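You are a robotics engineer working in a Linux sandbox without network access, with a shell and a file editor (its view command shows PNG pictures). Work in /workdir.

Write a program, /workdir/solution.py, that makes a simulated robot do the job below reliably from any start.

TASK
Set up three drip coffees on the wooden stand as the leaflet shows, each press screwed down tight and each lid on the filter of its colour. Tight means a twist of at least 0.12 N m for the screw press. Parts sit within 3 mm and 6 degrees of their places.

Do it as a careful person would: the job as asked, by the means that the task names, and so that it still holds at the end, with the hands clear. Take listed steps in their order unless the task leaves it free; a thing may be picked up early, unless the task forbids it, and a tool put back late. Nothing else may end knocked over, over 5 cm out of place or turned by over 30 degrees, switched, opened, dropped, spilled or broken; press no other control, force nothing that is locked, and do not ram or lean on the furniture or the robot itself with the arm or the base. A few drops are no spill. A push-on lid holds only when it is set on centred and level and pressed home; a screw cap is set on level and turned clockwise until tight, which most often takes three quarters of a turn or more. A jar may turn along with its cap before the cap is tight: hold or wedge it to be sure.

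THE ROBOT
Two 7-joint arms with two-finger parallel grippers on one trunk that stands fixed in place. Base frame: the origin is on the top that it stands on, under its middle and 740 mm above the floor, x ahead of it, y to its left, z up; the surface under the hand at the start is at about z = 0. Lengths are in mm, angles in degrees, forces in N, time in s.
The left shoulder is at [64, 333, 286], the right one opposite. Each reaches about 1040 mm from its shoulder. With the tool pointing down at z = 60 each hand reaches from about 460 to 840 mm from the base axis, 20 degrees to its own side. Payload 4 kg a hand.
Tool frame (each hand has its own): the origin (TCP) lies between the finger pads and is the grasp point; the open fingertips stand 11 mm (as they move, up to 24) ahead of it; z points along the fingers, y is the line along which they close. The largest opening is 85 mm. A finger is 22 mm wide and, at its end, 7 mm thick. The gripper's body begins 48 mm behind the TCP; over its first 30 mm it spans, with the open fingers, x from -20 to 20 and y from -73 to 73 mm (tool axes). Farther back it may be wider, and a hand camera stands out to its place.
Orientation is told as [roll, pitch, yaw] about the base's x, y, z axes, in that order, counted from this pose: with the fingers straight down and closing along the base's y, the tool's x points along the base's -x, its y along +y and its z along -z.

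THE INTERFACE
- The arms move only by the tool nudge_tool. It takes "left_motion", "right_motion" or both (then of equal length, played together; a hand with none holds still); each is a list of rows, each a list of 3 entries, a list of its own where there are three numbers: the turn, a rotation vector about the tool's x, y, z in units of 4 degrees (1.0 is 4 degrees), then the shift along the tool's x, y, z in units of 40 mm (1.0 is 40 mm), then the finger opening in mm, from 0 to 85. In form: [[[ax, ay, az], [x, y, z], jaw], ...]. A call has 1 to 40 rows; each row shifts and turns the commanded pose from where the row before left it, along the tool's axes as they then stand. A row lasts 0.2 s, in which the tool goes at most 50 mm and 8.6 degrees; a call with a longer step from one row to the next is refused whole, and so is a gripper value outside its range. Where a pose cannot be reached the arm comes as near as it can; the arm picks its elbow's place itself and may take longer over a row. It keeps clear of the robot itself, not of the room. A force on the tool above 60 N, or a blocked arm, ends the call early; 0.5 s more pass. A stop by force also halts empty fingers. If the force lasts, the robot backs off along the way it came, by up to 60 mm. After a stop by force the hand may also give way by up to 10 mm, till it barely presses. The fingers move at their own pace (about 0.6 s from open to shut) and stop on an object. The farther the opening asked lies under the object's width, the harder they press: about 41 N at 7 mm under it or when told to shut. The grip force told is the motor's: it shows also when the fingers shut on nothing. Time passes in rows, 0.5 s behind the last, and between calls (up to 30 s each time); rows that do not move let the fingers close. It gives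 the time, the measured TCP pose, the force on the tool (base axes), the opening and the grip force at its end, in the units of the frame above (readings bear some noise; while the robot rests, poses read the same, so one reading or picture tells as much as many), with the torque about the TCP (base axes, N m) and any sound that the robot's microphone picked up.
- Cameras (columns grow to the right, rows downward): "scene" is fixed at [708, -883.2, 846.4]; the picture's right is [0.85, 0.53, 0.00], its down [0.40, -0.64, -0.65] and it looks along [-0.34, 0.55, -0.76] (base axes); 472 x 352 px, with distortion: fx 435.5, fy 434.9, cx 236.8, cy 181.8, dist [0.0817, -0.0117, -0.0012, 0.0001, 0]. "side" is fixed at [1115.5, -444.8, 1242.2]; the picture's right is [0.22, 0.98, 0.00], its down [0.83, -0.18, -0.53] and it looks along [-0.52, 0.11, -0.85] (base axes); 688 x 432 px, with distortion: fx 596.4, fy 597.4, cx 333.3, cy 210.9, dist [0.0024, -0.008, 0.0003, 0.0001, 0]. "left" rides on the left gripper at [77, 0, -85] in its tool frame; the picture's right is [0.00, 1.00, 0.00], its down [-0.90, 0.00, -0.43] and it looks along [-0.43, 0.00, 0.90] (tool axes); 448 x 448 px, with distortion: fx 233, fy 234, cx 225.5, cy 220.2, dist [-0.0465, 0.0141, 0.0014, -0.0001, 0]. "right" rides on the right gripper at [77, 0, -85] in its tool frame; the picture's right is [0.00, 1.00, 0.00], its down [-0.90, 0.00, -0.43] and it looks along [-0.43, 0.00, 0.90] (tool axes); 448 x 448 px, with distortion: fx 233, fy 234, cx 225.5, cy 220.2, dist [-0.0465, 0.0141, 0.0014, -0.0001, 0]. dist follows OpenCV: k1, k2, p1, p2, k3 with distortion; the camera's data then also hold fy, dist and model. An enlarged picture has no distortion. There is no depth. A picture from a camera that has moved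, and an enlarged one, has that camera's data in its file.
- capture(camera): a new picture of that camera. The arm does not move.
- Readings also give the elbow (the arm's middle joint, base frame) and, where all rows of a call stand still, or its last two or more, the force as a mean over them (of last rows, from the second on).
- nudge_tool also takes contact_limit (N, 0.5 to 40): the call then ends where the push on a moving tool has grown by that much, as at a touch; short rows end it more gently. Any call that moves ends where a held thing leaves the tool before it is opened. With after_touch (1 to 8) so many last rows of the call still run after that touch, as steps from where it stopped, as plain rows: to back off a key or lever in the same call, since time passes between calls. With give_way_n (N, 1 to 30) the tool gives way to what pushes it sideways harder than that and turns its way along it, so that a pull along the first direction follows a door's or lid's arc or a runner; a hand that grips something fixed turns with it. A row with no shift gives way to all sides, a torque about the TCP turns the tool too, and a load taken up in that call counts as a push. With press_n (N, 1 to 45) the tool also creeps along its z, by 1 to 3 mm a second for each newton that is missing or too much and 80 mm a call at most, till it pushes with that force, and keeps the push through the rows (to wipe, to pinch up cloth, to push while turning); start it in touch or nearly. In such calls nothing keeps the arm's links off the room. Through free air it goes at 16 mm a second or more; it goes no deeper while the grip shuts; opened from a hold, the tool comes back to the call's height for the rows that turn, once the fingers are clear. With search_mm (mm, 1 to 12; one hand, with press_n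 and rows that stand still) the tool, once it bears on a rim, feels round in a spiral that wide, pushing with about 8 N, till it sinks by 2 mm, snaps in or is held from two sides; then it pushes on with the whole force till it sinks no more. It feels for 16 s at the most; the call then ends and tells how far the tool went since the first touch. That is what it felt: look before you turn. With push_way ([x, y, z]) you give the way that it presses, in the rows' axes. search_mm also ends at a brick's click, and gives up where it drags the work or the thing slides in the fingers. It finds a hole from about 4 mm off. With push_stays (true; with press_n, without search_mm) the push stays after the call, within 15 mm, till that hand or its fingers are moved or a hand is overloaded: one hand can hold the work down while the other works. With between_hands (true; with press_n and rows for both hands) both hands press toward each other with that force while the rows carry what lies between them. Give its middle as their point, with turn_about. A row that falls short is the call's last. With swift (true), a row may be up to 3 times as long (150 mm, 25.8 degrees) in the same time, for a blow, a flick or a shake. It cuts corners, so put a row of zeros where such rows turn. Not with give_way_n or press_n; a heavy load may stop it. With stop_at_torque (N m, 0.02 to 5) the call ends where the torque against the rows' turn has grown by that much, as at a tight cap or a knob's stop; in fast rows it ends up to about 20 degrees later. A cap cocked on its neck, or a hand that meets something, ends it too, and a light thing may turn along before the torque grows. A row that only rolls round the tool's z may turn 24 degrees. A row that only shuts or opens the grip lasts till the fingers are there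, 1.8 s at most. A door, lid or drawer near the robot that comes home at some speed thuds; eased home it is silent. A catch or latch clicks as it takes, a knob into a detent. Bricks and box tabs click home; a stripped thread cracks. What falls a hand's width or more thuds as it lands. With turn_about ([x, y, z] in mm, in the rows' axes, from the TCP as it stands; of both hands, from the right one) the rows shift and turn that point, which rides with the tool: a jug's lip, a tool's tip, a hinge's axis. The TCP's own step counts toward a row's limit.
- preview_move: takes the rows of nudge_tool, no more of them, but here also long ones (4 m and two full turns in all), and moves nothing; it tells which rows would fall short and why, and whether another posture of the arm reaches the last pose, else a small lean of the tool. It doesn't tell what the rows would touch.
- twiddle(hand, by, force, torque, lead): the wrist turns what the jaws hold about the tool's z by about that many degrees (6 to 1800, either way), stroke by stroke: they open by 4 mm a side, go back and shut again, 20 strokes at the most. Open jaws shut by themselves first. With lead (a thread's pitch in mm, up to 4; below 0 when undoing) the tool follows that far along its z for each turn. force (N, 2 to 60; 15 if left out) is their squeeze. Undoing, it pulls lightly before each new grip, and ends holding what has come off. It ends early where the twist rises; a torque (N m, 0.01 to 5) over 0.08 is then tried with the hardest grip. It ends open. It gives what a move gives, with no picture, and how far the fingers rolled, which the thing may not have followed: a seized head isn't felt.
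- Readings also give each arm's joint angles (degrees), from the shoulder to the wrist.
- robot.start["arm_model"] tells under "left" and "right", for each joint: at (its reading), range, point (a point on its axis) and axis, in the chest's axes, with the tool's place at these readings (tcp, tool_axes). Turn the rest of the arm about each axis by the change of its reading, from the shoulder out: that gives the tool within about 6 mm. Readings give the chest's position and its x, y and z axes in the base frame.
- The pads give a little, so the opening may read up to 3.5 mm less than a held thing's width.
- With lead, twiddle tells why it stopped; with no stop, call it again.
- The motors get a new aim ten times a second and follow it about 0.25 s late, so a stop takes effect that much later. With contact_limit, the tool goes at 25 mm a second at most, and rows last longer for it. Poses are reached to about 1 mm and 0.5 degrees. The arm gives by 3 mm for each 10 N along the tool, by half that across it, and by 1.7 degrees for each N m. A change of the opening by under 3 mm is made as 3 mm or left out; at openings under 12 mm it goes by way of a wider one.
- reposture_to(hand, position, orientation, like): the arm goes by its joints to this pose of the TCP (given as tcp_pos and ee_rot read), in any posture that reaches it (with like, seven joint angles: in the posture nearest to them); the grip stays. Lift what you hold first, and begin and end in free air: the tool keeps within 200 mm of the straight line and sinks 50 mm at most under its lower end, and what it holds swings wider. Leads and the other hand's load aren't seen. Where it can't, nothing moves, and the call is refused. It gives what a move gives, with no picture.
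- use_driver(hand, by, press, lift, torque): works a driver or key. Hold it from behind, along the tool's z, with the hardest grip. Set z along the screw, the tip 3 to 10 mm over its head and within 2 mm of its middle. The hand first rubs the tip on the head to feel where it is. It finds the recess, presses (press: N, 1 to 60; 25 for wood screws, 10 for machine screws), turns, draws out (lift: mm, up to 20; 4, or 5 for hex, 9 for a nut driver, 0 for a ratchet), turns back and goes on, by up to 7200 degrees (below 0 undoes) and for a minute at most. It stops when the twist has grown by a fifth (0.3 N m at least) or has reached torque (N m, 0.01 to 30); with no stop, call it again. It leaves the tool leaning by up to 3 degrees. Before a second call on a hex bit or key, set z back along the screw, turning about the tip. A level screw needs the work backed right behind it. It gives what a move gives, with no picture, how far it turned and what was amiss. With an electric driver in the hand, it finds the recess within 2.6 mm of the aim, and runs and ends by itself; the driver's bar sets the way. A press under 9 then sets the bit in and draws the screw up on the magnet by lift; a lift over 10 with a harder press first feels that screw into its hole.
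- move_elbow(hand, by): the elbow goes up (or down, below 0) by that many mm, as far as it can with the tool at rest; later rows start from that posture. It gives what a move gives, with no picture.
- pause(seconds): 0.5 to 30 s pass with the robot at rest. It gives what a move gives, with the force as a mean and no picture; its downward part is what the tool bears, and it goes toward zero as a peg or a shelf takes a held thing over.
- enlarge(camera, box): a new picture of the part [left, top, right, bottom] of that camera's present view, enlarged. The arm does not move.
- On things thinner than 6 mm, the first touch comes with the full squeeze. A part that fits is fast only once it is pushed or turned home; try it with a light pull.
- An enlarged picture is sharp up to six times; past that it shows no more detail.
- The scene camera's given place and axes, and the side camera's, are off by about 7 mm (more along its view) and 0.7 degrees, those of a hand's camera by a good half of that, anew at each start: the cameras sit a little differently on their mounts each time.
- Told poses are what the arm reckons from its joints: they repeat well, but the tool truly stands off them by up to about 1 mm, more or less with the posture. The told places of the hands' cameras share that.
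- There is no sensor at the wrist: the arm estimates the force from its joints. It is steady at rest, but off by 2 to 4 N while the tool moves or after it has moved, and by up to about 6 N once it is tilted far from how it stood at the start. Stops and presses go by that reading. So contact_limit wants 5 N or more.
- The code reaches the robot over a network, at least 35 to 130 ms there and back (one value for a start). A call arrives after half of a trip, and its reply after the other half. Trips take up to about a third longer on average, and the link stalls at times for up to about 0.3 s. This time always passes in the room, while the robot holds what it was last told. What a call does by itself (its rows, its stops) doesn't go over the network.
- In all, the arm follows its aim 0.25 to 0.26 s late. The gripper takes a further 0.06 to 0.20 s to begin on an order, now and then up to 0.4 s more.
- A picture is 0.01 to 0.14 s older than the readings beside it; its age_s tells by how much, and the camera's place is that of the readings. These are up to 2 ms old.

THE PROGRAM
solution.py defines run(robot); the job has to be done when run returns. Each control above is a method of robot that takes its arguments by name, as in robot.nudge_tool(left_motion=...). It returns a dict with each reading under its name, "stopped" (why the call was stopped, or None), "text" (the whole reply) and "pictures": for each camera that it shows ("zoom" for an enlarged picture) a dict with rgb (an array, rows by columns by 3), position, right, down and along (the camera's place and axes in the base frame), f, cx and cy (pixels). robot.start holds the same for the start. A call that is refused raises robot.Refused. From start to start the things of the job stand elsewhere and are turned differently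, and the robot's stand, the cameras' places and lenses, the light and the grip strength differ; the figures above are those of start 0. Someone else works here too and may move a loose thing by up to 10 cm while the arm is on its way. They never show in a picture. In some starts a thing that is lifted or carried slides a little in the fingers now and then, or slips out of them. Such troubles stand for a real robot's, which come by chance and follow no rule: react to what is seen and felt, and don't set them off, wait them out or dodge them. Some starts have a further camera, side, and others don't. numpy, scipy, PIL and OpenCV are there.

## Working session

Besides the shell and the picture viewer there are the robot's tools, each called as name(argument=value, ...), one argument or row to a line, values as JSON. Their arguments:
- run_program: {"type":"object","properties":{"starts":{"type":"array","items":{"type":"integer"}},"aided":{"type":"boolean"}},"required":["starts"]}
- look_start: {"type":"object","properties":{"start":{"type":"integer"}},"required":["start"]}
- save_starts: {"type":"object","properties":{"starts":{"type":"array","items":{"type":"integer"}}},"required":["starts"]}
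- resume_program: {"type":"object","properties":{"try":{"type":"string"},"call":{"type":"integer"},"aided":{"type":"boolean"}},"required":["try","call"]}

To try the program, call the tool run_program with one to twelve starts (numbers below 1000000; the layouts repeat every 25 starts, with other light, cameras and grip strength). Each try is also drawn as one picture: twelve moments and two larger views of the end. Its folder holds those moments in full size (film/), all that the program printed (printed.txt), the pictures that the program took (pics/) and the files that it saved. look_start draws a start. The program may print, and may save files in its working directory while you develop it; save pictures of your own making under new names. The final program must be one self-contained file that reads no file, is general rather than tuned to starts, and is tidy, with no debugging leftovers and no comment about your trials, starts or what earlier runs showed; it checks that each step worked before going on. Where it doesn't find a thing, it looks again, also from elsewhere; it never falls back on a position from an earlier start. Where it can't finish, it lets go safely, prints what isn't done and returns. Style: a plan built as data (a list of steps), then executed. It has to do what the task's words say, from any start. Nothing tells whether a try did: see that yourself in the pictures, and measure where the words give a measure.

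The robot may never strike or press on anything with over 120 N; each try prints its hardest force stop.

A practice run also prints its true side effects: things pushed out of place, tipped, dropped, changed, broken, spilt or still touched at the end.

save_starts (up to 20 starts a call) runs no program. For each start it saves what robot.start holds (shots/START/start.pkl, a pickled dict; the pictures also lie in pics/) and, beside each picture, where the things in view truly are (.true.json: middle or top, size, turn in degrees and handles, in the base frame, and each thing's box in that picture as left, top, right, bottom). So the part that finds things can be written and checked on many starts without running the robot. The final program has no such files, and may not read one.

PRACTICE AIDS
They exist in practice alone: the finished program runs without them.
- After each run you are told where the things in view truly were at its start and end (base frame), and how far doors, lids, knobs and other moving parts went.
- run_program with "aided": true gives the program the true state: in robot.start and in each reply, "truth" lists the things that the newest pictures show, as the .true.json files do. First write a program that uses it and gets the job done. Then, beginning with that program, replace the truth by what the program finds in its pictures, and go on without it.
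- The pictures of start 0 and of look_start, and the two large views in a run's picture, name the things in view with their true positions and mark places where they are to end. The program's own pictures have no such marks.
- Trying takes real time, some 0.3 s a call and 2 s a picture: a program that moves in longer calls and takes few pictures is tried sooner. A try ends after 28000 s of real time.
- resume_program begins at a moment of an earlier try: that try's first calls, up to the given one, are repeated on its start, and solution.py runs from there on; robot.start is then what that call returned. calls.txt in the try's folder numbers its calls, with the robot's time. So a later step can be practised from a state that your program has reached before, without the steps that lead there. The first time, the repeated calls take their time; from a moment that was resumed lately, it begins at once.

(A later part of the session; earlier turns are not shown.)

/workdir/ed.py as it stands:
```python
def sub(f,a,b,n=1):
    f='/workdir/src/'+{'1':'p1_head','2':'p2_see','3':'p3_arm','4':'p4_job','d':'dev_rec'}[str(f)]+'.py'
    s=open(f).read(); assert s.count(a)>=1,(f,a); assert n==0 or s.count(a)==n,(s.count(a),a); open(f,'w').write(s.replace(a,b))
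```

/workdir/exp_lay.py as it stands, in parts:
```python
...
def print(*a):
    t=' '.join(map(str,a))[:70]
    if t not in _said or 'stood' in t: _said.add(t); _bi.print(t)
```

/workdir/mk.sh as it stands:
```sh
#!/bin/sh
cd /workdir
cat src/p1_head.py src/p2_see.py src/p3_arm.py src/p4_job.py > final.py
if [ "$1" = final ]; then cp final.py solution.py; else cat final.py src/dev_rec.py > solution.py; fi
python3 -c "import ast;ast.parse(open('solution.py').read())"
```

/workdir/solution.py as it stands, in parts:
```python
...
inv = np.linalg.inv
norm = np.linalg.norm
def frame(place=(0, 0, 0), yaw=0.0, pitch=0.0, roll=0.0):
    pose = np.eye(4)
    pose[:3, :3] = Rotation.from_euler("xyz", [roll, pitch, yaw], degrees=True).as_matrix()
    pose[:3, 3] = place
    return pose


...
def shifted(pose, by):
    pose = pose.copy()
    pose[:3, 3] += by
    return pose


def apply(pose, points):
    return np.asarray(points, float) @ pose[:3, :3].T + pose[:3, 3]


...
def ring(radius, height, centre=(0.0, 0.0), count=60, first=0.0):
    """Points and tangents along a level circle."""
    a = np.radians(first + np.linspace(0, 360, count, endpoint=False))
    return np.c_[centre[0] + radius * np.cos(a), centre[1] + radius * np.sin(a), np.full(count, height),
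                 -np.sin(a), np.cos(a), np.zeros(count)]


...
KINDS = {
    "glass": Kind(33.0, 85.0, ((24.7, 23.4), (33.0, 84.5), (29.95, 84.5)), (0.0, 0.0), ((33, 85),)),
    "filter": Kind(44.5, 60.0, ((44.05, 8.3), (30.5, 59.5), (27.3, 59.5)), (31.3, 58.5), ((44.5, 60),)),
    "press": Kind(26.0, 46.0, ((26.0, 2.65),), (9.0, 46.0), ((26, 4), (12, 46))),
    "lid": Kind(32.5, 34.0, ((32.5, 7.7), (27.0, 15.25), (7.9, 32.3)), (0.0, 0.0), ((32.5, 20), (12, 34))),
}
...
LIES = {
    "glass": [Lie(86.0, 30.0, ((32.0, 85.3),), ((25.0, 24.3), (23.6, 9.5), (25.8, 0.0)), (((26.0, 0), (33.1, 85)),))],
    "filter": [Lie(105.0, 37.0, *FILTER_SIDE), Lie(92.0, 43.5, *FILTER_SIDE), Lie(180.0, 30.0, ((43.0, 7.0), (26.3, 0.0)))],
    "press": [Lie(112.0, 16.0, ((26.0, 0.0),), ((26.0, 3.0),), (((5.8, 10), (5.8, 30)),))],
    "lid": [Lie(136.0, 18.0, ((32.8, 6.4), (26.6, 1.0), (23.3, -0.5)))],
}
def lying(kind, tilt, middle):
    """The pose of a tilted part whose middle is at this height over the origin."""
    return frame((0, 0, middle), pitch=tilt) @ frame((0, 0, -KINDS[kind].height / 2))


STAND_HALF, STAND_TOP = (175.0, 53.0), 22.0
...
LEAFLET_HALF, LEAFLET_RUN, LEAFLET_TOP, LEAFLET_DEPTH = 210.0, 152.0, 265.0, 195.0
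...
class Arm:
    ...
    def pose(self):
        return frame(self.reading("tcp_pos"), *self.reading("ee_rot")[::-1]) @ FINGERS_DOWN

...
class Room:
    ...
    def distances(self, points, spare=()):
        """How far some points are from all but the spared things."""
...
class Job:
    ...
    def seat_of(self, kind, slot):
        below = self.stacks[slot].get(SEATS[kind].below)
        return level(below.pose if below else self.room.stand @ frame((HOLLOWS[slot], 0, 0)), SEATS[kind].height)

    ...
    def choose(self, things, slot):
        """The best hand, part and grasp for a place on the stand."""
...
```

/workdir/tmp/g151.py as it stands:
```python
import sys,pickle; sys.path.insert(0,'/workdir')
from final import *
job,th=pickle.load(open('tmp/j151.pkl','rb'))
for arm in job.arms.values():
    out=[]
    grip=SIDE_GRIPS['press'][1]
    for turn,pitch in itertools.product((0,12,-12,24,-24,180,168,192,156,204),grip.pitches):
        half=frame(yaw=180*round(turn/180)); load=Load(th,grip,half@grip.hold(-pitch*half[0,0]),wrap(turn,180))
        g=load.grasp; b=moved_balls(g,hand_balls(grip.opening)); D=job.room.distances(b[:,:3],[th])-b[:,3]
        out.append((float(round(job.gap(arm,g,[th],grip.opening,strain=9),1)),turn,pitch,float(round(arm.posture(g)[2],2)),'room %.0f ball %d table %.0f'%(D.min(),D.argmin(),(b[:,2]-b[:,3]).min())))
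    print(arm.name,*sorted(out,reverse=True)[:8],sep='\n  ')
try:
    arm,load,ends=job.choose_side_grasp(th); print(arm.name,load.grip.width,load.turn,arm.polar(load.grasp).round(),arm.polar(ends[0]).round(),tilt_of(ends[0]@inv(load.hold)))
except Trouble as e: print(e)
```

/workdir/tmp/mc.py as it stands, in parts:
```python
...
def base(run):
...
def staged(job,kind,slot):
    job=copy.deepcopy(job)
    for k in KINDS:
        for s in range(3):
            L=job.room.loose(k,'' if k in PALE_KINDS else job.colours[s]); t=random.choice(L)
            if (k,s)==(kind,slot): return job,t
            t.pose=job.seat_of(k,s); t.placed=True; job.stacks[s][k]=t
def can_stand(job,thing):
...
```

```bash
cd /workdir && python3 - <<'E'
from ed import sub
sub(4,'''            gaps += [np.max([abs(x) - LEAFLET_HALF, z - LEAFLET_TOP, before], axis=0) - 10, self.wall - y]''','''            margin = 2 if any(thing.fallen for thing in spare) else 10      # a fallen part may lie right against it
            gaps += [np.max([abs(x) - LEAFLET_HALF, z - LEAFLET_TOP, before], axis=0) - margin, self.wall - y]''')
E
./mk.sh; python3 tmp/g151.py | tail -1; sed -n '/^def again/,/dev recorder/p' runs/030_start77/solution.py | head -30
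cat > tmp/mc2.py <<'E'
"""parts that have rolled against something"""
import sys; sys.path.insert(0,'/workdir/tmp')
from mc import *
def surface(kind):
    R={'glass':[(27,0),(30,42),(33,85)],'filter':[(28,0),(44.5,7),(31,30),(31,60)],'press':[(26,0),(26,3),(6,15),(8,46)],'lid':[(26,0),(32.5,7),(27,15),(8,33)]}[kind]
    return np.vstack([ring(r,z,count=24)[:,:3] for r,z in R])
def touch(job,t):
    P=apply(t.pose,surface(t.kind)); room=job.room; lf=room.leaflet
    room.leaflet=None; d=room.distances(P,[t]).min(); room.leaflet=lf
    x,y,z=apply(inv(lf),P).T
    dl=np.max([abs(x)-LEAFLET_HALF,z-LEAFLET_TOP,(z*LEAFLET_RUN-y*LEAFLET_TOP)/np.hypot(LEAFLET_RUN,LEAFLET_TOP)],axis=0).min()
    ds=norm(np.maximum(abs(apply(inv(room.stand),P))-[*STAND_HALF,STAND_TOP],0),axis=1).min()
    dm=min(norm(P[:,:2],axis=1).min()-50,*(norm(P[:,:2]-a.shoulder[:2],axis=1).min()-48 for a in job.arms.values()))
    m=min(d,dl,dm); return m,('leaflet' if m==dl else 'robot' if m==dm else 'stand' if abs(m-ds)<.01 else 'thing')
if __name__=='__main__':
  random.seed(int(sys.argv[2])); np.random.seed(int(sys.argv[2]))
  B=[base(f'027_start{n}') for n in (50,51,52,53,54,55,56,57,58,59,60,62)]
  for b in B:
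    for a in b.arms.values(): a.spotted=[]
  for kind in sys.argv[4:] or KINDS:
    out=[]
    while len(out)<int(sys.argv[3]):
        k=random.randrange(12); slot=random.randrange(3); job,t=staged(B[k],kind,slot)
        p=t.pose[:3,3]+(job.seat_of(kind,slot)[:3,3]-t.pose[:3,3])*random.uniform(0,.7); p=(p+np.random.normal(0,25,3))*[1,1,0]
        fallen=sys.argv[1]=='fallen'; lie=LIES[kind][0]; yaw=random.uniform(0,360)
        t.pose=frame(p,yaw)@(lying(kind,lie.tilt,lie.middle) if fallen else np.eye(4))
        if touch(job,t)[0]<1: continue
        a=np.radians(yaw+90+random.gauss(0,25)); way=np.array([np.cos(a),np.sin(a),0])*random.choice((-1,1))
        for _ in range(40):
            t.pose=shifted(t.pose,2*way); m,what=touch(job,t)
            if m<2.5: break
        else: continue
        t.pose=shifted(t.pose,-way*random.uniform(0,8))
        if fallen: r=can_stand(job,t)
        else:
            try: job.choose([t],slot); r='ok'
            except Trouble: r='none'
        out.append((what,r))
    print(kind,{r:out.count(r) for r in sorted(set(out))},flush=True)
E
(time timeout 550 python3 tmp/mc2.py fallen 1 40 > tmp/mc_f.txt 2>&1) 2>&1 | grep real & (timeout 550 python3 tmp/mc2.py up 1 40 > tmp/mc_u.txt 2>&1); wait; cat tmp/mc_f.txt; echo; cat tmp/mc_u.txt
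```

```text
right 11.6 12.0 [ 18. 601.  34. 125.  24.  12.] [ 59. 559.  44.  61. -50.   0.] 39.99999999999999
def again(job):
    for t in [t for t in job.room.things if t.fallen]:
        was=round(tilt_of(t.pose)); job.stand_up(t)
        arm=job.camera_over(t.pose[:3,3]+170*UP); t.pose=level(job.measure(arm,t,12)[1],0)
        print('  stood up',t,was)
    if job.missing(): print('missing',job.missing()); job.missing=lambda:[]
L=[('filter',101),('filter',101)]
PLAN=PLAN[:3]+[st for i,a in enumerate(L) for st in [('lay '+a[0],i,lay,a)]+[('invert',i,invert,())]*(a[1]==101)+[('again',i+10,again,())]]
TRIES=3

_said=set()
def print(*a):
    t=' '.join(map(str,a))[:70]
    if t not in _said or 'stood' in t: _said.add(t); _bi.print(t)


# ---- dev recorder
real	0m0.770s
Traceback (most recent call last):
  File "/workdir/tmp/mc2.py", line 34, in <module>
    if fallen: r=can_stand(job,t)
                 ~~~~~~~~~^^^^^^^
  File "/workdir/tmp/mc.py", line 23, in can_stand
    L=list(job.landings(thing)); res='none' if L else 'noplace'
  File "/workdir/final.py", line 1455, in landings
    ease = max(self.ease(arm, grasp, again, [thing], HOVER) for arm in self.arms.values())
  File "/workdir/final.py", line 1455, in <genexpr>
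    ease = max(self.ease(arm, grasp, again, [thing], HOVER) for arm in self.arms.values())
               ~~~~~~~~~^^^^^^^^^^^^^^^^^^^^^^^^^^^^^^^^^^^
  File "/workdir/final.py", line 1373, in ease
    gap = min(self.gap(arm, there, spare, load.grip.opening) for there in poses)
  File "/workdir/final.py", line 1373, in <genexpr>
    gap = min(self.gap(arm, there, spare, load.grip.opening) for there in poses)
              ~~~~~~~~^^^^^^^^^^^^^^^^^^^^^^^^^^^^^^^^^^^^^^
  File "/workdir/final.py", line 1122, in gap
    robot = np.vstack([MAST, other.balls(other.rests[0] if beside is None else beside)])
                                         ^^^^^^^^^^^
AttributeError: 'Arm' object has no attribute 'rests'. Did you mean: 'rest'?

Traceback (most recent call last):
  File "/workdir/tmp/mc2.py", line 36, in <module>
    try: job.choose([t],slot); r='ok'
         ~~~~~~~~~~^^^^^^^^^^
  File "/workdir/final.py", line 1393, in choose
    delivery, _ = self.best_delivery(arm, Load(things[0], grip, hold, 0), slot)
                  ~~~~~~~~~~~~~~~~~~^^^^^^^^^^^^^^^^^^^^^^^^^^^^^^^^^^^^^^^^^^^
  File "/workdir/final.py", line 1380, in best_delivery
    return max((self.ease(arm, frame(seat, yaw) @ load.hold, load, spare, load.hover), yaw) for yaw in ANY_TURN)
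  File "/workdir/final.py", line 1380, in <genexpr>
    return max((self.ease(arm, frame(seat, yaw) @ load.hold, load, spare, load.hover), yaw) for yaw in ANY_TURN)
                ~~~~~~~~~^^^^^^^^^^^^^^^^^^^^^^^^^^^^^^^^^^^^^^^^^^^^^^^^^^^^^^^^^^^^
  File "/workdir/final.py", line 1373, in ease
    gap = min(self.gap(arm, there, spare, load.grip.opening) for there in poses)
  File "/workdir/final.py", line 1373, in <genexpr>
    gap = min(self.gap(arm, there, spare, load.grip.opening) for there in poses)
              ~~~~~~~~^^^^^^^^^^^^^^^^^^^^^^^^^^^^^^^^^^^^^^
  File "/workdir/final.py", line 1122, in gap
    robot = np.vstack([MAST, other.balls(other.rests[0] if beside is None else beside)])
                                         ^^^^^^^^^^^
AttributeError: 'Arm' object has no attribute 'rests'. Did you mean: 'rest'?
```

```bash
cd /workdir && wc -l src/*.py final.py && ls runs | tail -20
```

```text
    67 src/dev_rec.py
    98 src/p1_head.py
   586 src/p2_see.py
   232 src/p3_arm.py
   920 src/p4_job.py
  1836 final.py
  3739 total
032_start127
032_start128
032_start129
032_start130
032_start131
032_start132
032_start135
032_start137
033_start128
033_start130
033_start135
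033_start150
033_start151
033_start152
033_start154
033_start156
033_start158
033_start159
033_start161
033_start162
```

```bash
cd /workdir && cat src/p1_head.py src/p4_job.py
```

```text
"""Sets up three drip coffees on the wooden stand, in the order of the leaflet.

The hand cameras find the parts by their round edges. Every part is looked at
before it is gripped, in the fingers, and again once it sits in its place.
Lengths are in mm, angles in degrees, poses are 4 x 4 matrices in the base frame.
"""
import itertools
from contextlib import suppress
from dataclasses import dataclass

import cv2
import numpy as np
from scipy.ndimage import maximum_filter
from scipy.optimize import least_squares
from scipy.spatial import cKDTree
from scipy.spatial.transform import Rotation


class Trouble(Exception):
    """A step did not work as planned."""


class Missing(Trouble):
    """A thing, given after the words, is not where it was; None stands for the stand."""


# ------------------------------------------------------------------ poses

UP = np.array([0.0, 0.0, 1.0])
FINGERS_DOWN = np.diag([-1.0, 1.0, -1.0, 1.0])
inv = np.linalg.inv
norm = np.linalg.norm


def frame(place=(0, 0, 0), yaw=0.0, pitch=0.0, roll=0.0):
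    pose = np.eye(4)
    pose[:3, :3] = Rotation.from_euler("xyz", [roll, pitch, yaw], degrees=True).as_matrix()
    pose[:3, 3] = place
    return pose


def small_move(six):
    """The pose given by a shift and a rotation vector."""
    pose = np.eye(4)
    pose[:3, :3] = Rotation.from_rotvec(six[3:], degrees=True).as_matrix()
    pose[:3, 3] = six[:3]
    return pose


def shifted(pose, by):
    pose = pose.copy()
    pose[:3, 3] += by
    return pose


def apply(pose, points):
    return np.asarray(points, float) @ pose[:3, :3].T + pose[:3, 3]


def unit(vectors):
    return vectors / np.maximum(norm(vectors, axis=-1, keepdims=True), 1e-9)


def wrap(angle, period=360.0):
    return (angle + period / 2) % period - period / 2


def heading(vector):
    return np.degrees(np.arctan2(vector[1], vector[0]))


def yaw_of(pose):
    return heading(pose[:3, 0])


def tilt_of(pose):
    return np.degrees(np.arccos(min(1.0, pose[2, 2])))


def level(pose, height):
    """The pose set upright at a height."""
    return frame((*pose[:2, 3], height), yaw_of(pose))


def same_way(pose, like):
    """The pose, or the same turned half round, whichever points more like the other."""
    return pose @ frame(yaw=180 * (pose[:3, 0] @ like[:3, 0] < 0))


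def apart(a, b):
    """The level distance between two poses."""
    return norm(a[:2, 3] - b[:2, 3])


def turn_between(a, b):
    return Rotation.from_matrix(a[:3, :3].T @ b[:3, :3]).as_rotvec(degrees=True)



# ------------------------------------------------------------------ the room

class Room:
    """What is known of the things on the table."""

    def __init__(self):
        self.stand = self.leaflet = self.wall = None
        self.things = []
        self.spots = []     # where parts have been seen, so surely over the table

    def distances(self, points, spare=()):
        """How far some points are from all but the spared things."""
        solids = np.reshape([solid for thing in self.things if thing not in spare for solid in thing.solids], (-1, 5))
        local, radii, halves = points[:, None] - solids[:, :3], solids[:, 3], solids[:, 4] / 2
        outside = np.maximum([norm(local[..., :2], axis=2) - radii, abs(local[..., 2] - halves) - halves], 0)
        gaps = [norm(outside, axis=0).min(axis=1, initial=np.inf)]
        if self.stand is not None:
            gaps.append(norm(np.maximum(abs(apply(inv(self.stand), points)) - [*STAND_HALF, STAND_TOP], 0), axis=1))
        if self.leaflet is not None:
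            x, y, z = apply(inv(self.leaflet), points).T
            before = (z * LEAFLET_RUN - y * LEAFLET_TOP) / np.hypot(LEAFLET_RUN, LEAFLET_TOP)
            margin = 2 if any(thing.fallen for thing in spare) else 10      # a fallen part may lie right against it
            gaps += [np.max([abs(x) - LEAFLET_HALF, z - LEAFLET_TOP, before], axis=0) - margin, self.wall - y]
        return np.min(gaps, axis=0)

    def clearance(self, balls, spare=()):
        """The least gap between some balls and the table or all but the spared things."""
        return (np.minimum(self.distances(balls[:, :3], spare), balls[:, 2]) - balls[:, 3]).min()

    def is_taken(self, pose):
        """Whether the stand, the leaflet or a known thing is at this place of the table."""
        if self.stand is not None and np.all(abs((inv(self.stand) @ pose)[:2, 3]) < STAND_HALF):
            return True
        if self.leaflet is not None:
            x, y = (inv(self.leaflet) @ pose)[:2, 3]
            if y > LEAFLET_DEPTH or y > 0 and abs(x) < LEAFLET_HALF:
                return True
        return any(apart(thing.pose, pose) < 35 for thing in self.things)

    def bodies(self, *spare):
        return [thing.body for thing in self.things if thing not in spare]

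    def around(self, thing):
        """A thing with all that is under, in and on it."""
        return [near for near in self.things if apart(near.pose, thing.pose) < 20]

    def loose(self, kind, colour):
        return [thing for thing in self.things if (thing.kind, thing.colour, thing.placed) == (kind, colour, False)]

    def add(self, thing):
        if thing.colour:
            self.things = [old for old in self.things if old not in self.loose(thing.kind, thing.colour)]
        self.things.append(thing)
        self.spots.append(thing.pose[:3, 3] * [1, 1, 0])


def gap_between(balls, others):
    return (norm(balls[:, None, :3] - others[:, :3], axis=2) - balls[:, 3:] - others[:, 3]).min()


# ------------------------------------------------------------------ grips and seats

@dataclass(frozen=True)
class Grip:
    """A grip from above."""
    width: float
    opening: float      # on the way to and from the part
    height: float       # at which the fingers cross the part's axis
    bite: float         # how far the fingertips reach past that
    turns: tuple        # of the hand, from the part's x axis

    def fits(self, width):
        return abs(width - self.width) < 3.5

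    @property
    def shut(self):
        """The opening that gives the full force, yet does not bat at a part that falls out."""
        return self.width - 10 if self.width > 25 else 0

    def reach(self, lean):
        """The bite of leaning fingers, whose corners go no lower than upright ones."""
        return (self.bite - 11 * np.sin(lean)) / np.cos(lean)

    def hold(self, pitch):
        """The tool's pose in the frame of the part, before any turn."""
        ahead = self.reach(np.radians(abs(pitch))) - tip_ahead(self.width)
        return tool_pose((0, 0, self.height), 0, pitch) @ frame((0, 0, ahead))


@dataclass(frozen=True)
class SideGrip(Grip):
    """A grip across a part that has fallen over."""
    pitches: tuple      # of the fingers, from the part's axis

    def fits(self, width):
        return -3.5 < width - self.width < 16       # a filter's ear may lie under a finger

    def reach(self, lean):
        return self.bite


ANY_TURN = tuple(range(0, 360, 15))
GRIPS = {
    "glass": [Grip(65.3, OPEN, 80.0, 26.0, ANY_TURN)],
    "filter": [Grip(59.6, OPEN, 47.0, 21.0, tuple(turn for turn in ANY_TURN if abs(wrap(turn, 180)) <= 30))],
    "press": [Grip(6.8, 20.0, 39.5, 7.5, (0, 180)), Grip(21.8, 30.0, 39.5, 7.5, (90, 270))],
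    "lid": [Grip(15.6, 36.0, 28.5, 6.5, ANY_TURN)],
}
FROM_ABOVE = (0, 12, -12, 180, 168, 192)
SIDE_GRIPS = {
    "glass": [SideGrip(62.5, 78.0, 55.0, 14.0, FROM_ABOVE, range(35, 116, 10))],
    "filter": [SideGrip(58.5, OPEN, 25.0, 10.0, FROM_ABOVE, range(45, 76, 10)),
               SideGrip(58.5, OPEN, 31.0, 10.0, FROM_ABOVE, range(85, 106, 10)),
               SideGrip(56.0, 63.0, 2.0, 4.0, ANY_TURN[::3], (180,))],
    "press": [SideGrip(51.0, 65.0, 1.5, 11.0, FROM_ABOVE, range(55, 146, 10)),
              SideGrip(11.6, 26.0, 17.5, 4.0, FROM_ABOVE, (80, 90))],
    "lid": [SideGrip(63.5, 77.0, 7.0, 10.0, FROM_ABOVE, range(75, 166, 10))],
}
SETTLING_TILTS = {"glass": (0, 10), "filter": (0, 15, 30), "press": (25, 40), "lid": (25, 40)}
PITCHES = (0, 8, -8, 15, -15, 22, 29)
HOVER = 45.0


@dataclass(frozen=True)
class Seat:
    below: str          # what a part goes on or into
    height: float       # of the part's foot over the table
    depth: float        # of the part's foot under the mouth that takes it


SEATS = {"glass": Seat("stand", 10.2, 11.8), "filter": Seat("glass", 89.0, 6.0),
         "press": Seat("filter", 116.0, 33.0), "lid": Seat("filter", 143.0, 6.0)}
THREAD_TURNS, THREAD_LENGTH = 6, 6.6
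FAINT_PUSH, LIGHT_PUSH, FIRM_PUSH, HARDEST_PUSH = 5.0, 10.0, 35.0, 44.0
TIGHT = 0.12


@dataclass
class Load:
    """A part in the fingers, or one that is to be taken."""
    thing: Thing
    grip: Grip
    hold: np.ndarray    # the tool in the frame of the part
    turn: float         # of the hand, from the part's x axis
    troubles: int = 0

    @property
    def grasp(self):
        return self.thing.pose @ frame(yaw=self.turn) @ self.hold

    @property
    def slack(self):
        """How far an upright part can slide down before it leaves the fingers."""
        tips = apply(self.hold, (0, 0, tip_ahead(self.grip.width)))
        return 0.0 if self.thing.fallen else max(KINDS[self.thing.kind].height - tips[2], 0.0)

    @property
    def hover(self):
        """The height over its seat at which the part is clear, however far it has slid."""
        return SEATS[self.thing.kind].depth + max(self.slack + 12, 24)

    @property
    def balls(self):
        shape = KINDS[self.thing.kind]
        heights = np.linspace(min(22 - self.slack, 10), shape.height - 10, 4)
        rims = np.vstack([ring(shape.radius - 10, height, count=12)[:, :3] for height in heights])
        return moved_balls(inv(self.hold), np.c_[rims, np.full(len(rims), 12.0)])


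# ------------------------------------------------------------------ the job

VIEWPOINTS = (      # hand, bearing, radius, height, twist, pitch
    ("left", -45, 300, 360, 0, 15), ("left", -62, 470, 340, 0, 10), ("right", 30, 380, 340, 0, 10),
    ("right", -15, 470, 340, 0, 15), ("right", 15, 560, 340, 0, 18), ("right", -35, 300, 360, 0, 15),
    ("left", -28, 470, 340, 0, 10), ("right", 70, 330, 340, 0, 0), ("left", -85, 330, 340, 0, 0),
    ("left", -20, 600, 340, 0, 10), ("right", -40, 520, 340, 0, 5), ("right", 0, 660, 300, 0, 10),
    ("right", 45, 560, 340, 0, 10), ("right", 0, 280, 300, 0, -10), ("left", -45, 280, 300, 0, -10))

WAY_HEIGHTS = (0, 130, 165, 200, 240, 290, 340, 400, 470)
NO_WAY = -np.inf


class Job:
    def __init__(self, robot):
        readings = dict(robot.start)
        self.arms = {name: Arm(robot, name, readings) for name in ("right", "left")}
        self.room = Room()
        self.colours = None
        self.stacks = [{} for _ in HOLLOWS]
        self.first_views = [arm.view(arm.lens) for arm in self.arms.values()]
        self.looked_at, self.grasps = [], []    # what was tried before, so that the next try differs

    # getting about

    def other(self, arm):
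        return next(one for one in self.arms.values() if one is not arm)

    def gap(self, arm, pose, spare=(), opening=OPEN, load=None, beside=None, strain=1.0):
        """How clear the arm is at a pose, with the other arm at rest or beside it; NO_WAY if out of reach."""
        if arm.posture(pose)[2] > strain + 0.005:
            return NO_WAY
        other = self.other(arm)
        hand = moved_balls(pose, np.vstack([hand_balls(opening), load.balls]) if load else hand_balls(opening))
        balls = np.vstack([hand, arm.links(pose)])
        robot = np.vstack([MAST, other.balls(other.rests[0] if beside is None else beside)])
        return min(self.room.clearance(balls, spare), gap_between(balls, robot) - 10, gap_between(hand, arm.column()) - 10)

    def gap_now(self, arm, pose):
        opening = arm.load.grip.width if arm.load else arm.jaw
        return self.gap(arm, pose, (), opening, arm.load, self.other(arm).pose, max(1.0, arm.posture(arm.pose)[2]))

    def find_way(self, arm, goal):
        """The first way to a pose that is clear, or None."""
        start = arm.pose
        ways = [line(start, goal)] if apart(start, goal) < 200 and norm(turn_between(start, goal)) < 45 else []
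        lowest = 340 if self.room.leaflet is None else 0 if arm.load else 130
        ways += [arm.sweep(goal, height, pull) for height in WAY_HEIGHTS if height >= lowest for pull in (0, 120, -120, 240)]
        at_ends = max(min(self.gap_now(arm, start), self.gap_now(arm, goal)) - 3, -10)
        for need, path in itertools.product(sorted({min(at_ends, gap) for gap in (20, 12, 4)}, reverse=True), ways):
            if all(self.gap_now(arm, pose) >= need for pose in path) and arm.can_follow(path):
                return path
        return None

    def travel(self, arm, *goals):
        """Takes an arm to the first of these poses that a clear way leads to."""
        arm.lift_elbow(min(self.room.distances(arm.shoulder[None] + UPPER_ARM * UP)[0] / 4, 120))
        path = next(filter(None, (self.find_way(arm, goal) for goal in goals)), None)
        if path is None:
            raise Trouble(f"the {arm.name} arm finds no clear way")
        arm.move(*path)

    def park(self, arm):
        if norm(arm.pose[:3, 3] - arm.rests[0][:3, 3]) > 10:
            self.travel(arm, *arm.rests)

    def visit(self, arm, poses):
        """Takes an arm to the first of these poses that is clear, with the other arm out of the way."""
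        self.park(self.other(arm))
        poses = sorted(poses, key=lambda pose: -min(self.gap_now(arm, pose), 12))
        self.travel(arm, *(pose for pose in poses[:4] if self.gap_now(arm, pose) > 3))

    def hover_over(self, arm, place, twist=0):
        self.visit(arm, (arm.over(place + rise * UP, twist + turn) for rise in (0, 50) for turn in (0, 45, -45, 90, -90)))

    def camera_over(self, place, twist=0):
        """Takes the camera of a hand that has room straight over the TCP's level at a place; gives that arm."""
        options = [(arm, arm.over(place, twist + turn) @ frame((-arm.mount[0, 3], 0, 0)))
                   for turn in (0, 45, -45, 90, -90) for arm in self.arms.values()]
        arm, pose = max(options, key=lambda option: min(self.gap(*option), 20))
        arm.jaw = OPEN
        self.visit(arm, [pose])
        return arm

    # looking

    def missing(self):
        """The kinds and colours of the parts whose place is not known."""
        things = self.room.things + [arm.load.thing for arm in self.arms.values() if arm.load]
        names = [(thing.kind, thing.colour) for thing in things]
        return ([(kind, "") for kind in PALE_KINDS if names.count((kind, "")) < len(HOLLOWS)]
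                + [name for name in itertools.product(KINDS, COLOURS) if name[0] not in PALE_KINDS and name not in names])

    def look_round(self, arm, view):
        """Notes new things in a whole picture, and forgets those that have left."""
        for thing in [thing for thing in self.room.things if not thing.placed]:
            points = apply(thing.pose, ring(18, KINDS[thing.kind].rings[0][1], count=24)[:, :3])
< truncated lines 366-693 >
..., yaw):
        """Looks past the held part at what it is to go on."""
        load, kind = arm.load, arm.load.thing.kind
        seat = self.seat_of(kind, slot)
        mouth = seat[:3, 3] + (SEATS[kind].depth + load.hold[2, 3]) * UP
        self.visit(arm, (tool_pose(mouth + rise * UP, yaw + turn) @ frame((-88, 0, 0))
                         for turn in (0, 30, -30, 60, -60, 90, -90)[load.troubles:] for rise in (25, 60, 100)))
        below = self.stacks[slot].get(SEATS[kind].below)
        if below:
            below.pose = level(self.measure(arm, below, 10)[1], below.pose[2, 3])
            return self.seat_of(kind, slot)
        hollow = level(seat, 0)
        view = arm.zoom(hull(hollow, HOLLOW_RADIUS, STAND_TOP, 12))
        hiders = [*self.room.bodies(), (arm.pose @ inv(load.hold), *load.thing.body[1:])]
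        edges = visible_edges(view, ring(HOLLOW_RADIUS, STAND_TOP), hollow, hiders)
        rough = best_match(view, edges, grid_of_poses(hollow, span(6, 0.5), span(6, 0.5)), 0.5)
        hollow, agreement = fit_edges(view, edges, rough, RESTING)
        if agreement < 0.4:
            raise Missing("the hollow is not where it was", None)
        return level(hollow, SEATS[kind].height)

    def let_go(self, arm):
        """Opens the fingers and lifts the hand clear."""
        load, arm.load = arm.load, None
        self.room.things.append(load.thing)
        arm.set_jaw(load.grip.opening)
        arm.move(shifted(arm.aim, HOVER * UP))
        arm.set_jaw(OPEN)

    def deliver(self, arm, slot):
        load, thing = arm.load, arm.load.thing
        ease, yaw = self.best_delivery(arm, load, slot)
        if ease == NO_WAY:
            raise Trouble(f"the {thing} cannot be brought to its place")
        seat = frame(self.measure_seat(arm, slot, yaw)[:3, 3], yaw)
        self.travel(arm, shifted(seat @ load.hold, load.hover * UP))
        self.measure_load(arm)
        arm.settle(shifted(seat @ load.hold, (SEATS[thing.kind].depth + 6) * UP))
        arm.feel(shifted(seat @ load.hold, -0.8 * UP), 2)
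        lowest = seat[2, 3] + 1.8
        if (arm.pose @ inv(load.hold))[2, 3] > lowest and self.measure_load(arm)[2, 3] > lowest:
            raise Trouble(f"the {thing} caught on its way in")
        thing.pose = level(arm.pose @ inv(load.hold), seat[2, 3])
        self.let_go(arm)
        self.check_seated(arm, thing, seat)
        thing.placed = True
        self.stacks[slot][thing.kind] = thing
        self.grasps.clear()

    def check_seated(self, arm, thing, seat):
        """Looks at a part that has been set down, from up to three sides."""
        for twist in (70, -70, None):
            pose = find_seated(arm.zoom(hull(*thing.body, 10)), thing.kind, thing.pose)
            if pose is not None and abs(pose[2, 3] - seat[2, 3]) < 2.0 and tilt_of(pose) < 3.5:
                thing.pose = level(pose, seat[2, 3])
                return
            if twist:
                self.hover_over(arm, seat[:3, 3] + (KINDS[thing.kind].height + 80) * UP, twist)
        if pose is None:
            raise Missing(f"the {thing} is not where it was set down", thing)
        thing.pose = pose
        raise Trouble(f"the {thing} does not sit right")

    def measure_press(self, view, pose):
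        pose = find_press(view, pose, 8)
        if pose is None:
            raise Trouble("the press does not show in its filter")
        return pose

    def set_in_place(self, kind, slot):
        """Brings a part to its place on the stand."""
        colour = "" if kind in PALE_KINDS else self.colours[slot]
        arm = next((arm for arm in self.arms.values() if arm.load), None)
        if arm is None or (arm.load.thing.kind, arm.load.thing.colour) != (kind, colour):
            self.put_back()
            things = self.room.loose(kind, colour)
            if not things:
                raise Trouble(f"no loose {kind} is to be seen")
            if all(thing.fallen for thing in things):
                self.stand_up(things[0])
            arm, load = self.choose([thing for thing in things if not thing.fallen], slot)
            self.take(arm, load)
        self.deliver(arm, slot)

    def screw_down(self, slot):
        """Screws a press down, makes sure of its twist, and leaves the filter's ears along the stand."""
        press, cup = self.stacks[slot]["press"], self.stacks[slot]["filter"]
        top = cup.pose[:3, 3] + 80 * UP
        arm = max(self.arms.values(), key=lambda arm: 10 * (arm.name == "right") + min(
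            25, *(self.gap(arm, arm.over(top, twist), self.room.around(cup), 20) for twist in range(-90, 91, 30))))
        self.look_into(arm, cup, press)
        driver = Driver(arm, press, cup)
        self.travel(arm, shifted(driver.grasp(), HOVER * UP))
        try:
            driver.run_down()
            driver.tighten()
            driver.align(yaw_of(self.room.stand))
            driver.centre()
        finally:
            driver.let_go()
        self.look_into(arm, cup, press)
        if press.pose[2, 3] > SEATS["press"].height - THREAD_LENGTH + 2:
            raise Trouble("the press is not down")
        if abs(wrap(yaw_of(cup.pose) - yaw_of(self.room.stand), 180)) > 4:
            raise Trouble("the filter's ears are not in line")

    def look_into(self, arm, cup, press):
        """Measures a filter and the press in it from above."""
        arm.jaw = OPEN
        self.hover_over(arm, cup.pose[:3, 3] + 140 * UP)
        view, pose = self.measure(arm, cup, 10)
        cup.pose = level(pose, cup.pose[2, 3])
        press.pose = self.measure_press(view, level(pose, press.pose[2, 3]))

    def clear_hands(self):
        for arm in self.arms.values():
            self.park(arm)

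    # after trouble

    def recover(self, trouble):
        """Gets the hands up and clear, and brings what is known up to date."""
        places = []
        for arm in self.arms.values():
            lost = arm.load and not arm.load.grip.fits(arm.set_jaw(arm.jaw))
            if lost:
                arm.set_jaw(arm.load.grip.opening)
                arm.load = None
                places.append(arm.pose[:3, 3])
            if lost or self.gap_now(arm, arm.pose) < 15:
                arm.move(arm.raised(arm.pose, 60))
            if arm.load:
                arm.load.troubles += 1
                if arm.load.troubles > 2 or arm.load.thing.fallen:
                    self.put_back()
        if isinstance(trouble, Missing):
            thing = trouble.args[1]
            if thing is None or thing.placed:
                self.measure_stand()
            else:
                self.room.things = [known for known in self.room.things if known is not thing]
                places.append(thing.pose[:3, 3])
        if self.colours and self.missing() and not any(arm.load for arm in self.arms.values()):
            self.search(*places)

    def put_back(self):
        """Sets down what a hand still holds where it came from."""
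        for arm in self.arms.values():
            if arm.load:
                self.park(self.other(arm))
                self.travel(arm, shifted(arm.load.grasp, HOVER * UP))
                arm.feel(shifted(arm.load.grasp, -2 * UP), 3)
                self.let_go(arm)


class Driver:
    """Turns a press by its tab, stroke by stroke.

    The push on the press holds the filter down on its glass. At the thread's end the filter
    slides round with the press, so the push sets the twist and the thread cannot strip.
    """
    GRIP = GRIPS["press"][0]

    def __init__(self, arm, press, cup):
        self.arm, self.press, self.cup = arm, press, cup
        self.last_yaw = yaw_of(arm.over(cup.pose[:3, 3], -90) @ FINGERS_DOWN)
        self.axis, self.push, self.gripped = cup.pose[:3, 3], 0.0, False

    def stroke_left(self):
        """How far the tab can be turned till the stroke's end."""
        return (yaw_of(self.press.pose) - self.last_yaw - 5) % 180 + 5

    def grasp(self):
        place = (*self.cup.pose[:2, 3], max(self.press.pose[2, 3], SEATS["press"].height - THREAD_LENGTH))
        return frame(place, self.last_yaw + self.stroke_left()) @ self.GRIP.hold(0)

    def take_hold(self):
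        arm, grasp = self.arm, self.grasp()
        above = shifted(grasp, 20 * UP)
        swing = wrap(yaw_of(grasp @ FINGERS_DOWN) - self.last_yaw - 90) - wrap(yaw_of(arm.aim @ FINGERS_DOWN) - self.last_yaw - 90)
        arm.jaw = self.GRIP.opening
        turned = arm.aim @ frame(yaw=-swing)
        rows = [[[0, 0, -swing / 36], [0, 0, 0], arm.jaw]] * 9 if abs(swing) > 5 else []
        arm.aim = turned if rows else arm.aim
        if arm.play(rows + arm.rows([above]), above) or arm.feel(grasp, 5):
            raise Trouble("the fingers met something on their way to the tab")
        arm.idle_twists.append(arm.twist)
        self.gripped = True
        if not self.GRIP.fits(arm.set_jaw(0)):
            raise Trouble("the fingers did not get the tab")

    def let_go(self):
        if not self.gripped:
            return
        arm = self.arm
        self.ramp(min(self.push, LIGHT_PUSH))
        slack = [[0, 0, 0], [0, 0, -GIVE * self.push / 40], 0]
        self.push, self.gripped, arm.jaw = 0.0, False, self.GRIP.opening
        arm.aim, above = arm.pose, shifted(arm.pose, 20 * UP)
        arm.play([slack, STILL + [arm.jaw]] + arm.rows([above]), above)
        arm.idle_twists.append(arm.twist)

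    def bear(self, angle, push):
        """Turns clockwise under a push and steers back to the filter's axis; gives the twist felt."""
        arm, count = self.arm, int(abs(angle) / 12) + 1
        aside = arm.pose[:3, :3].T @ ((self.axis - arm.pose[:3, 3]) * [1, 1, 0]) * [1, 1, 0]
        rows = [[[0, 0, 0], list(aside / 40), 0]] + [STILL + [0]] * (3 if push != self.push else 0)
        self.push = push
        stopped = arm.play(rows + [[[0, 0, angle / count / 4], [0, 0, 0], 0]] * count, arm.pose, press_n=push)
        self.press.pose = arm.pose @ inv(self.GRIP.hold(0))
        if stopped:
            raise Trouble(f"the turn was stopped: {stopped}")
        return arm.twist

    def ramp(self, push):
        """Changes the push bit by bit, since the arm sways with it."""
        for step in np.linspace(self.push, push, int(np.ceil(abs(push - self.push) / 9)) + 1)[1:]:
            self.bear(0, float(step))

    def turn(self, angle, push):
        """Turns by any angle, taking new holds as needed; gives the twist felt at the end."""
        while True:
            room = wrap(yaw_of(self.arm.pose @ FINGERS_DOWN) - self.last_yaw - 90) + 90
            if not self.gripped or room < min(angle, 5):
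                self.let_go()
                self.take_hold()
                continue
            if abs(push - self.push) > LIGHT_PUSH:
                self.ramp(push)
            part = min(angle, room + 2, 90)
            twist, angle = self.bear(part, push), angle - part
            if angle <= 0:
                return twist

    def see_filter(self):
        """The filter's pose, with its x axis along the ears."""
        poses = grid_of_poses(self.cup.pose, span(5, 1), span(5, 1))
        pose = find_part(self.arm.zoom(hull(*self.cup.body, 6)), "filter", poses, STANDING)
        if pose is None:
            raise Trouble("the filter does not show round the fingers")
        return pose

    def run_down(self):
        """Turns under a light push till the filter turns along."""
        left = self.press.pose[2, 3] - SEATS["press"].height + THREAD_LENGTH
        self.turn(10 + 90 * max(int(4 * THREAD_TURNS * left / THREAD_LENGTH), 0), LIGHT_PUSH)
        after = yaw_of(self.see_filter())
        for _ in range(16):
            self.turn(90, LIGHT_PUSH)
            before, after = after, yaw_of(self.see_filter())
            if abs(wrap(before - after, 180)) > 45:
                return
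        raise Trouble("the press does not take its thread")

    def tighten(self):
        """Turns on under a firm push; one reading of the twist is too rough, so many are averaged."""
        for push in (FIRM_PUSH, HARDEST_PUSH, HARDEST_PUSH):
            self.turn(30, push)
            twist = np.mean([self.turn(7, push) for _ in range(16)]) - np.mean(self.arm.idle_twists[-30:])
            if twist > TIGHT + 0.04:
                return
        if twist < TIGHT:
            raise Trouble(f"the press takes a twist of only {twist:.2f} N m")

    def align(self, yaw):
        """Turns press and filter on together till the ears point this way; the push keeps the glass steady."""
        for _ in range(5):
            off = (yaw_of(self.see_filter()) - yaw + 2) % 180 - 2
            if off < 2:
                return
            self.turn(off - 6 * (off > 20), FIRM_PUSH)
        raise Trouble("the filter's ears do not come into line")

    def centre(self):
        """Eases the push and slides the filter back to where it stood."""
        self.ramp(FAINT_PUSH)
        for _ in range(4):
            self.bear(0, FAINT_PUSH)
            off = (self.cup.pose - self.see_filter())[:3, 3]
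            if norm(off[:2]) < 0.7:
                return
            self.axis = self.arm.pose[:3, 3] + np.clip(off, -1.5, 1.5)


# ------------------------------------------------------------------ the plan

SLOTS = range(len(HOLLOWS))
PLAN = (        # words, the coffee that it belongs to, action, its arguments
    [("look over the table", None, Job.survey, ())]
    + [(f"calibrate the {name} camera", None, Job.calibrate, (name,)) for name in ("left", "right")]
    + [("find the stand's front", None, Job.find_front, ())]
    + [(f"set {kind} {slot + 1} in place", slot, Job.set_in_place, (kind, slot))
       for kind in ("glass", "filter") for slot in SLOTS]
    + [step for slot in SLOTS for step in ((f"set press {slot + 1} in place", slot, Job.set_in_place, ("press", slot)),
                                           (f"screw press {slot + 1} tight", slot, Job.screw_down, (slot,)))]
    + [(f"set lid {slot + 1} in place", slot, Job.set_in_place, ("lid", slot)) for slot in SLOTS])
TRIES = 10


def attempt(robot, action, *arguments):
    """Runs an action; gives the trouble that ended it, or None."""
    try:
        action(*arguments)
    except (Trouble, robot.Refused) as trouble:
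        return trouble
    return None


def run(robot):
    job, undone, spoilt = Job(robot), [], set()
    for words, slot, action, arguments in PLAN:
        if spoilt & {None, slot}:
            undone.append(words)
            continue
        for _ in range(TRIES):
            trouble = attempt(robot, action, job, *arguments)
            if trouble is None:
                break
            print(f"{words}: {trouble.args[0]}")
            attempt(robot, job.recover, trouble)
        else:
            attempt(robot, job.put_back)
            undone.append(words)
            spoilt.add(slot)
    attempt(robot, job.clear_hands)
    print("Not done: " + "; ".join(undone) if undone else "All three coffees are set up.")
```

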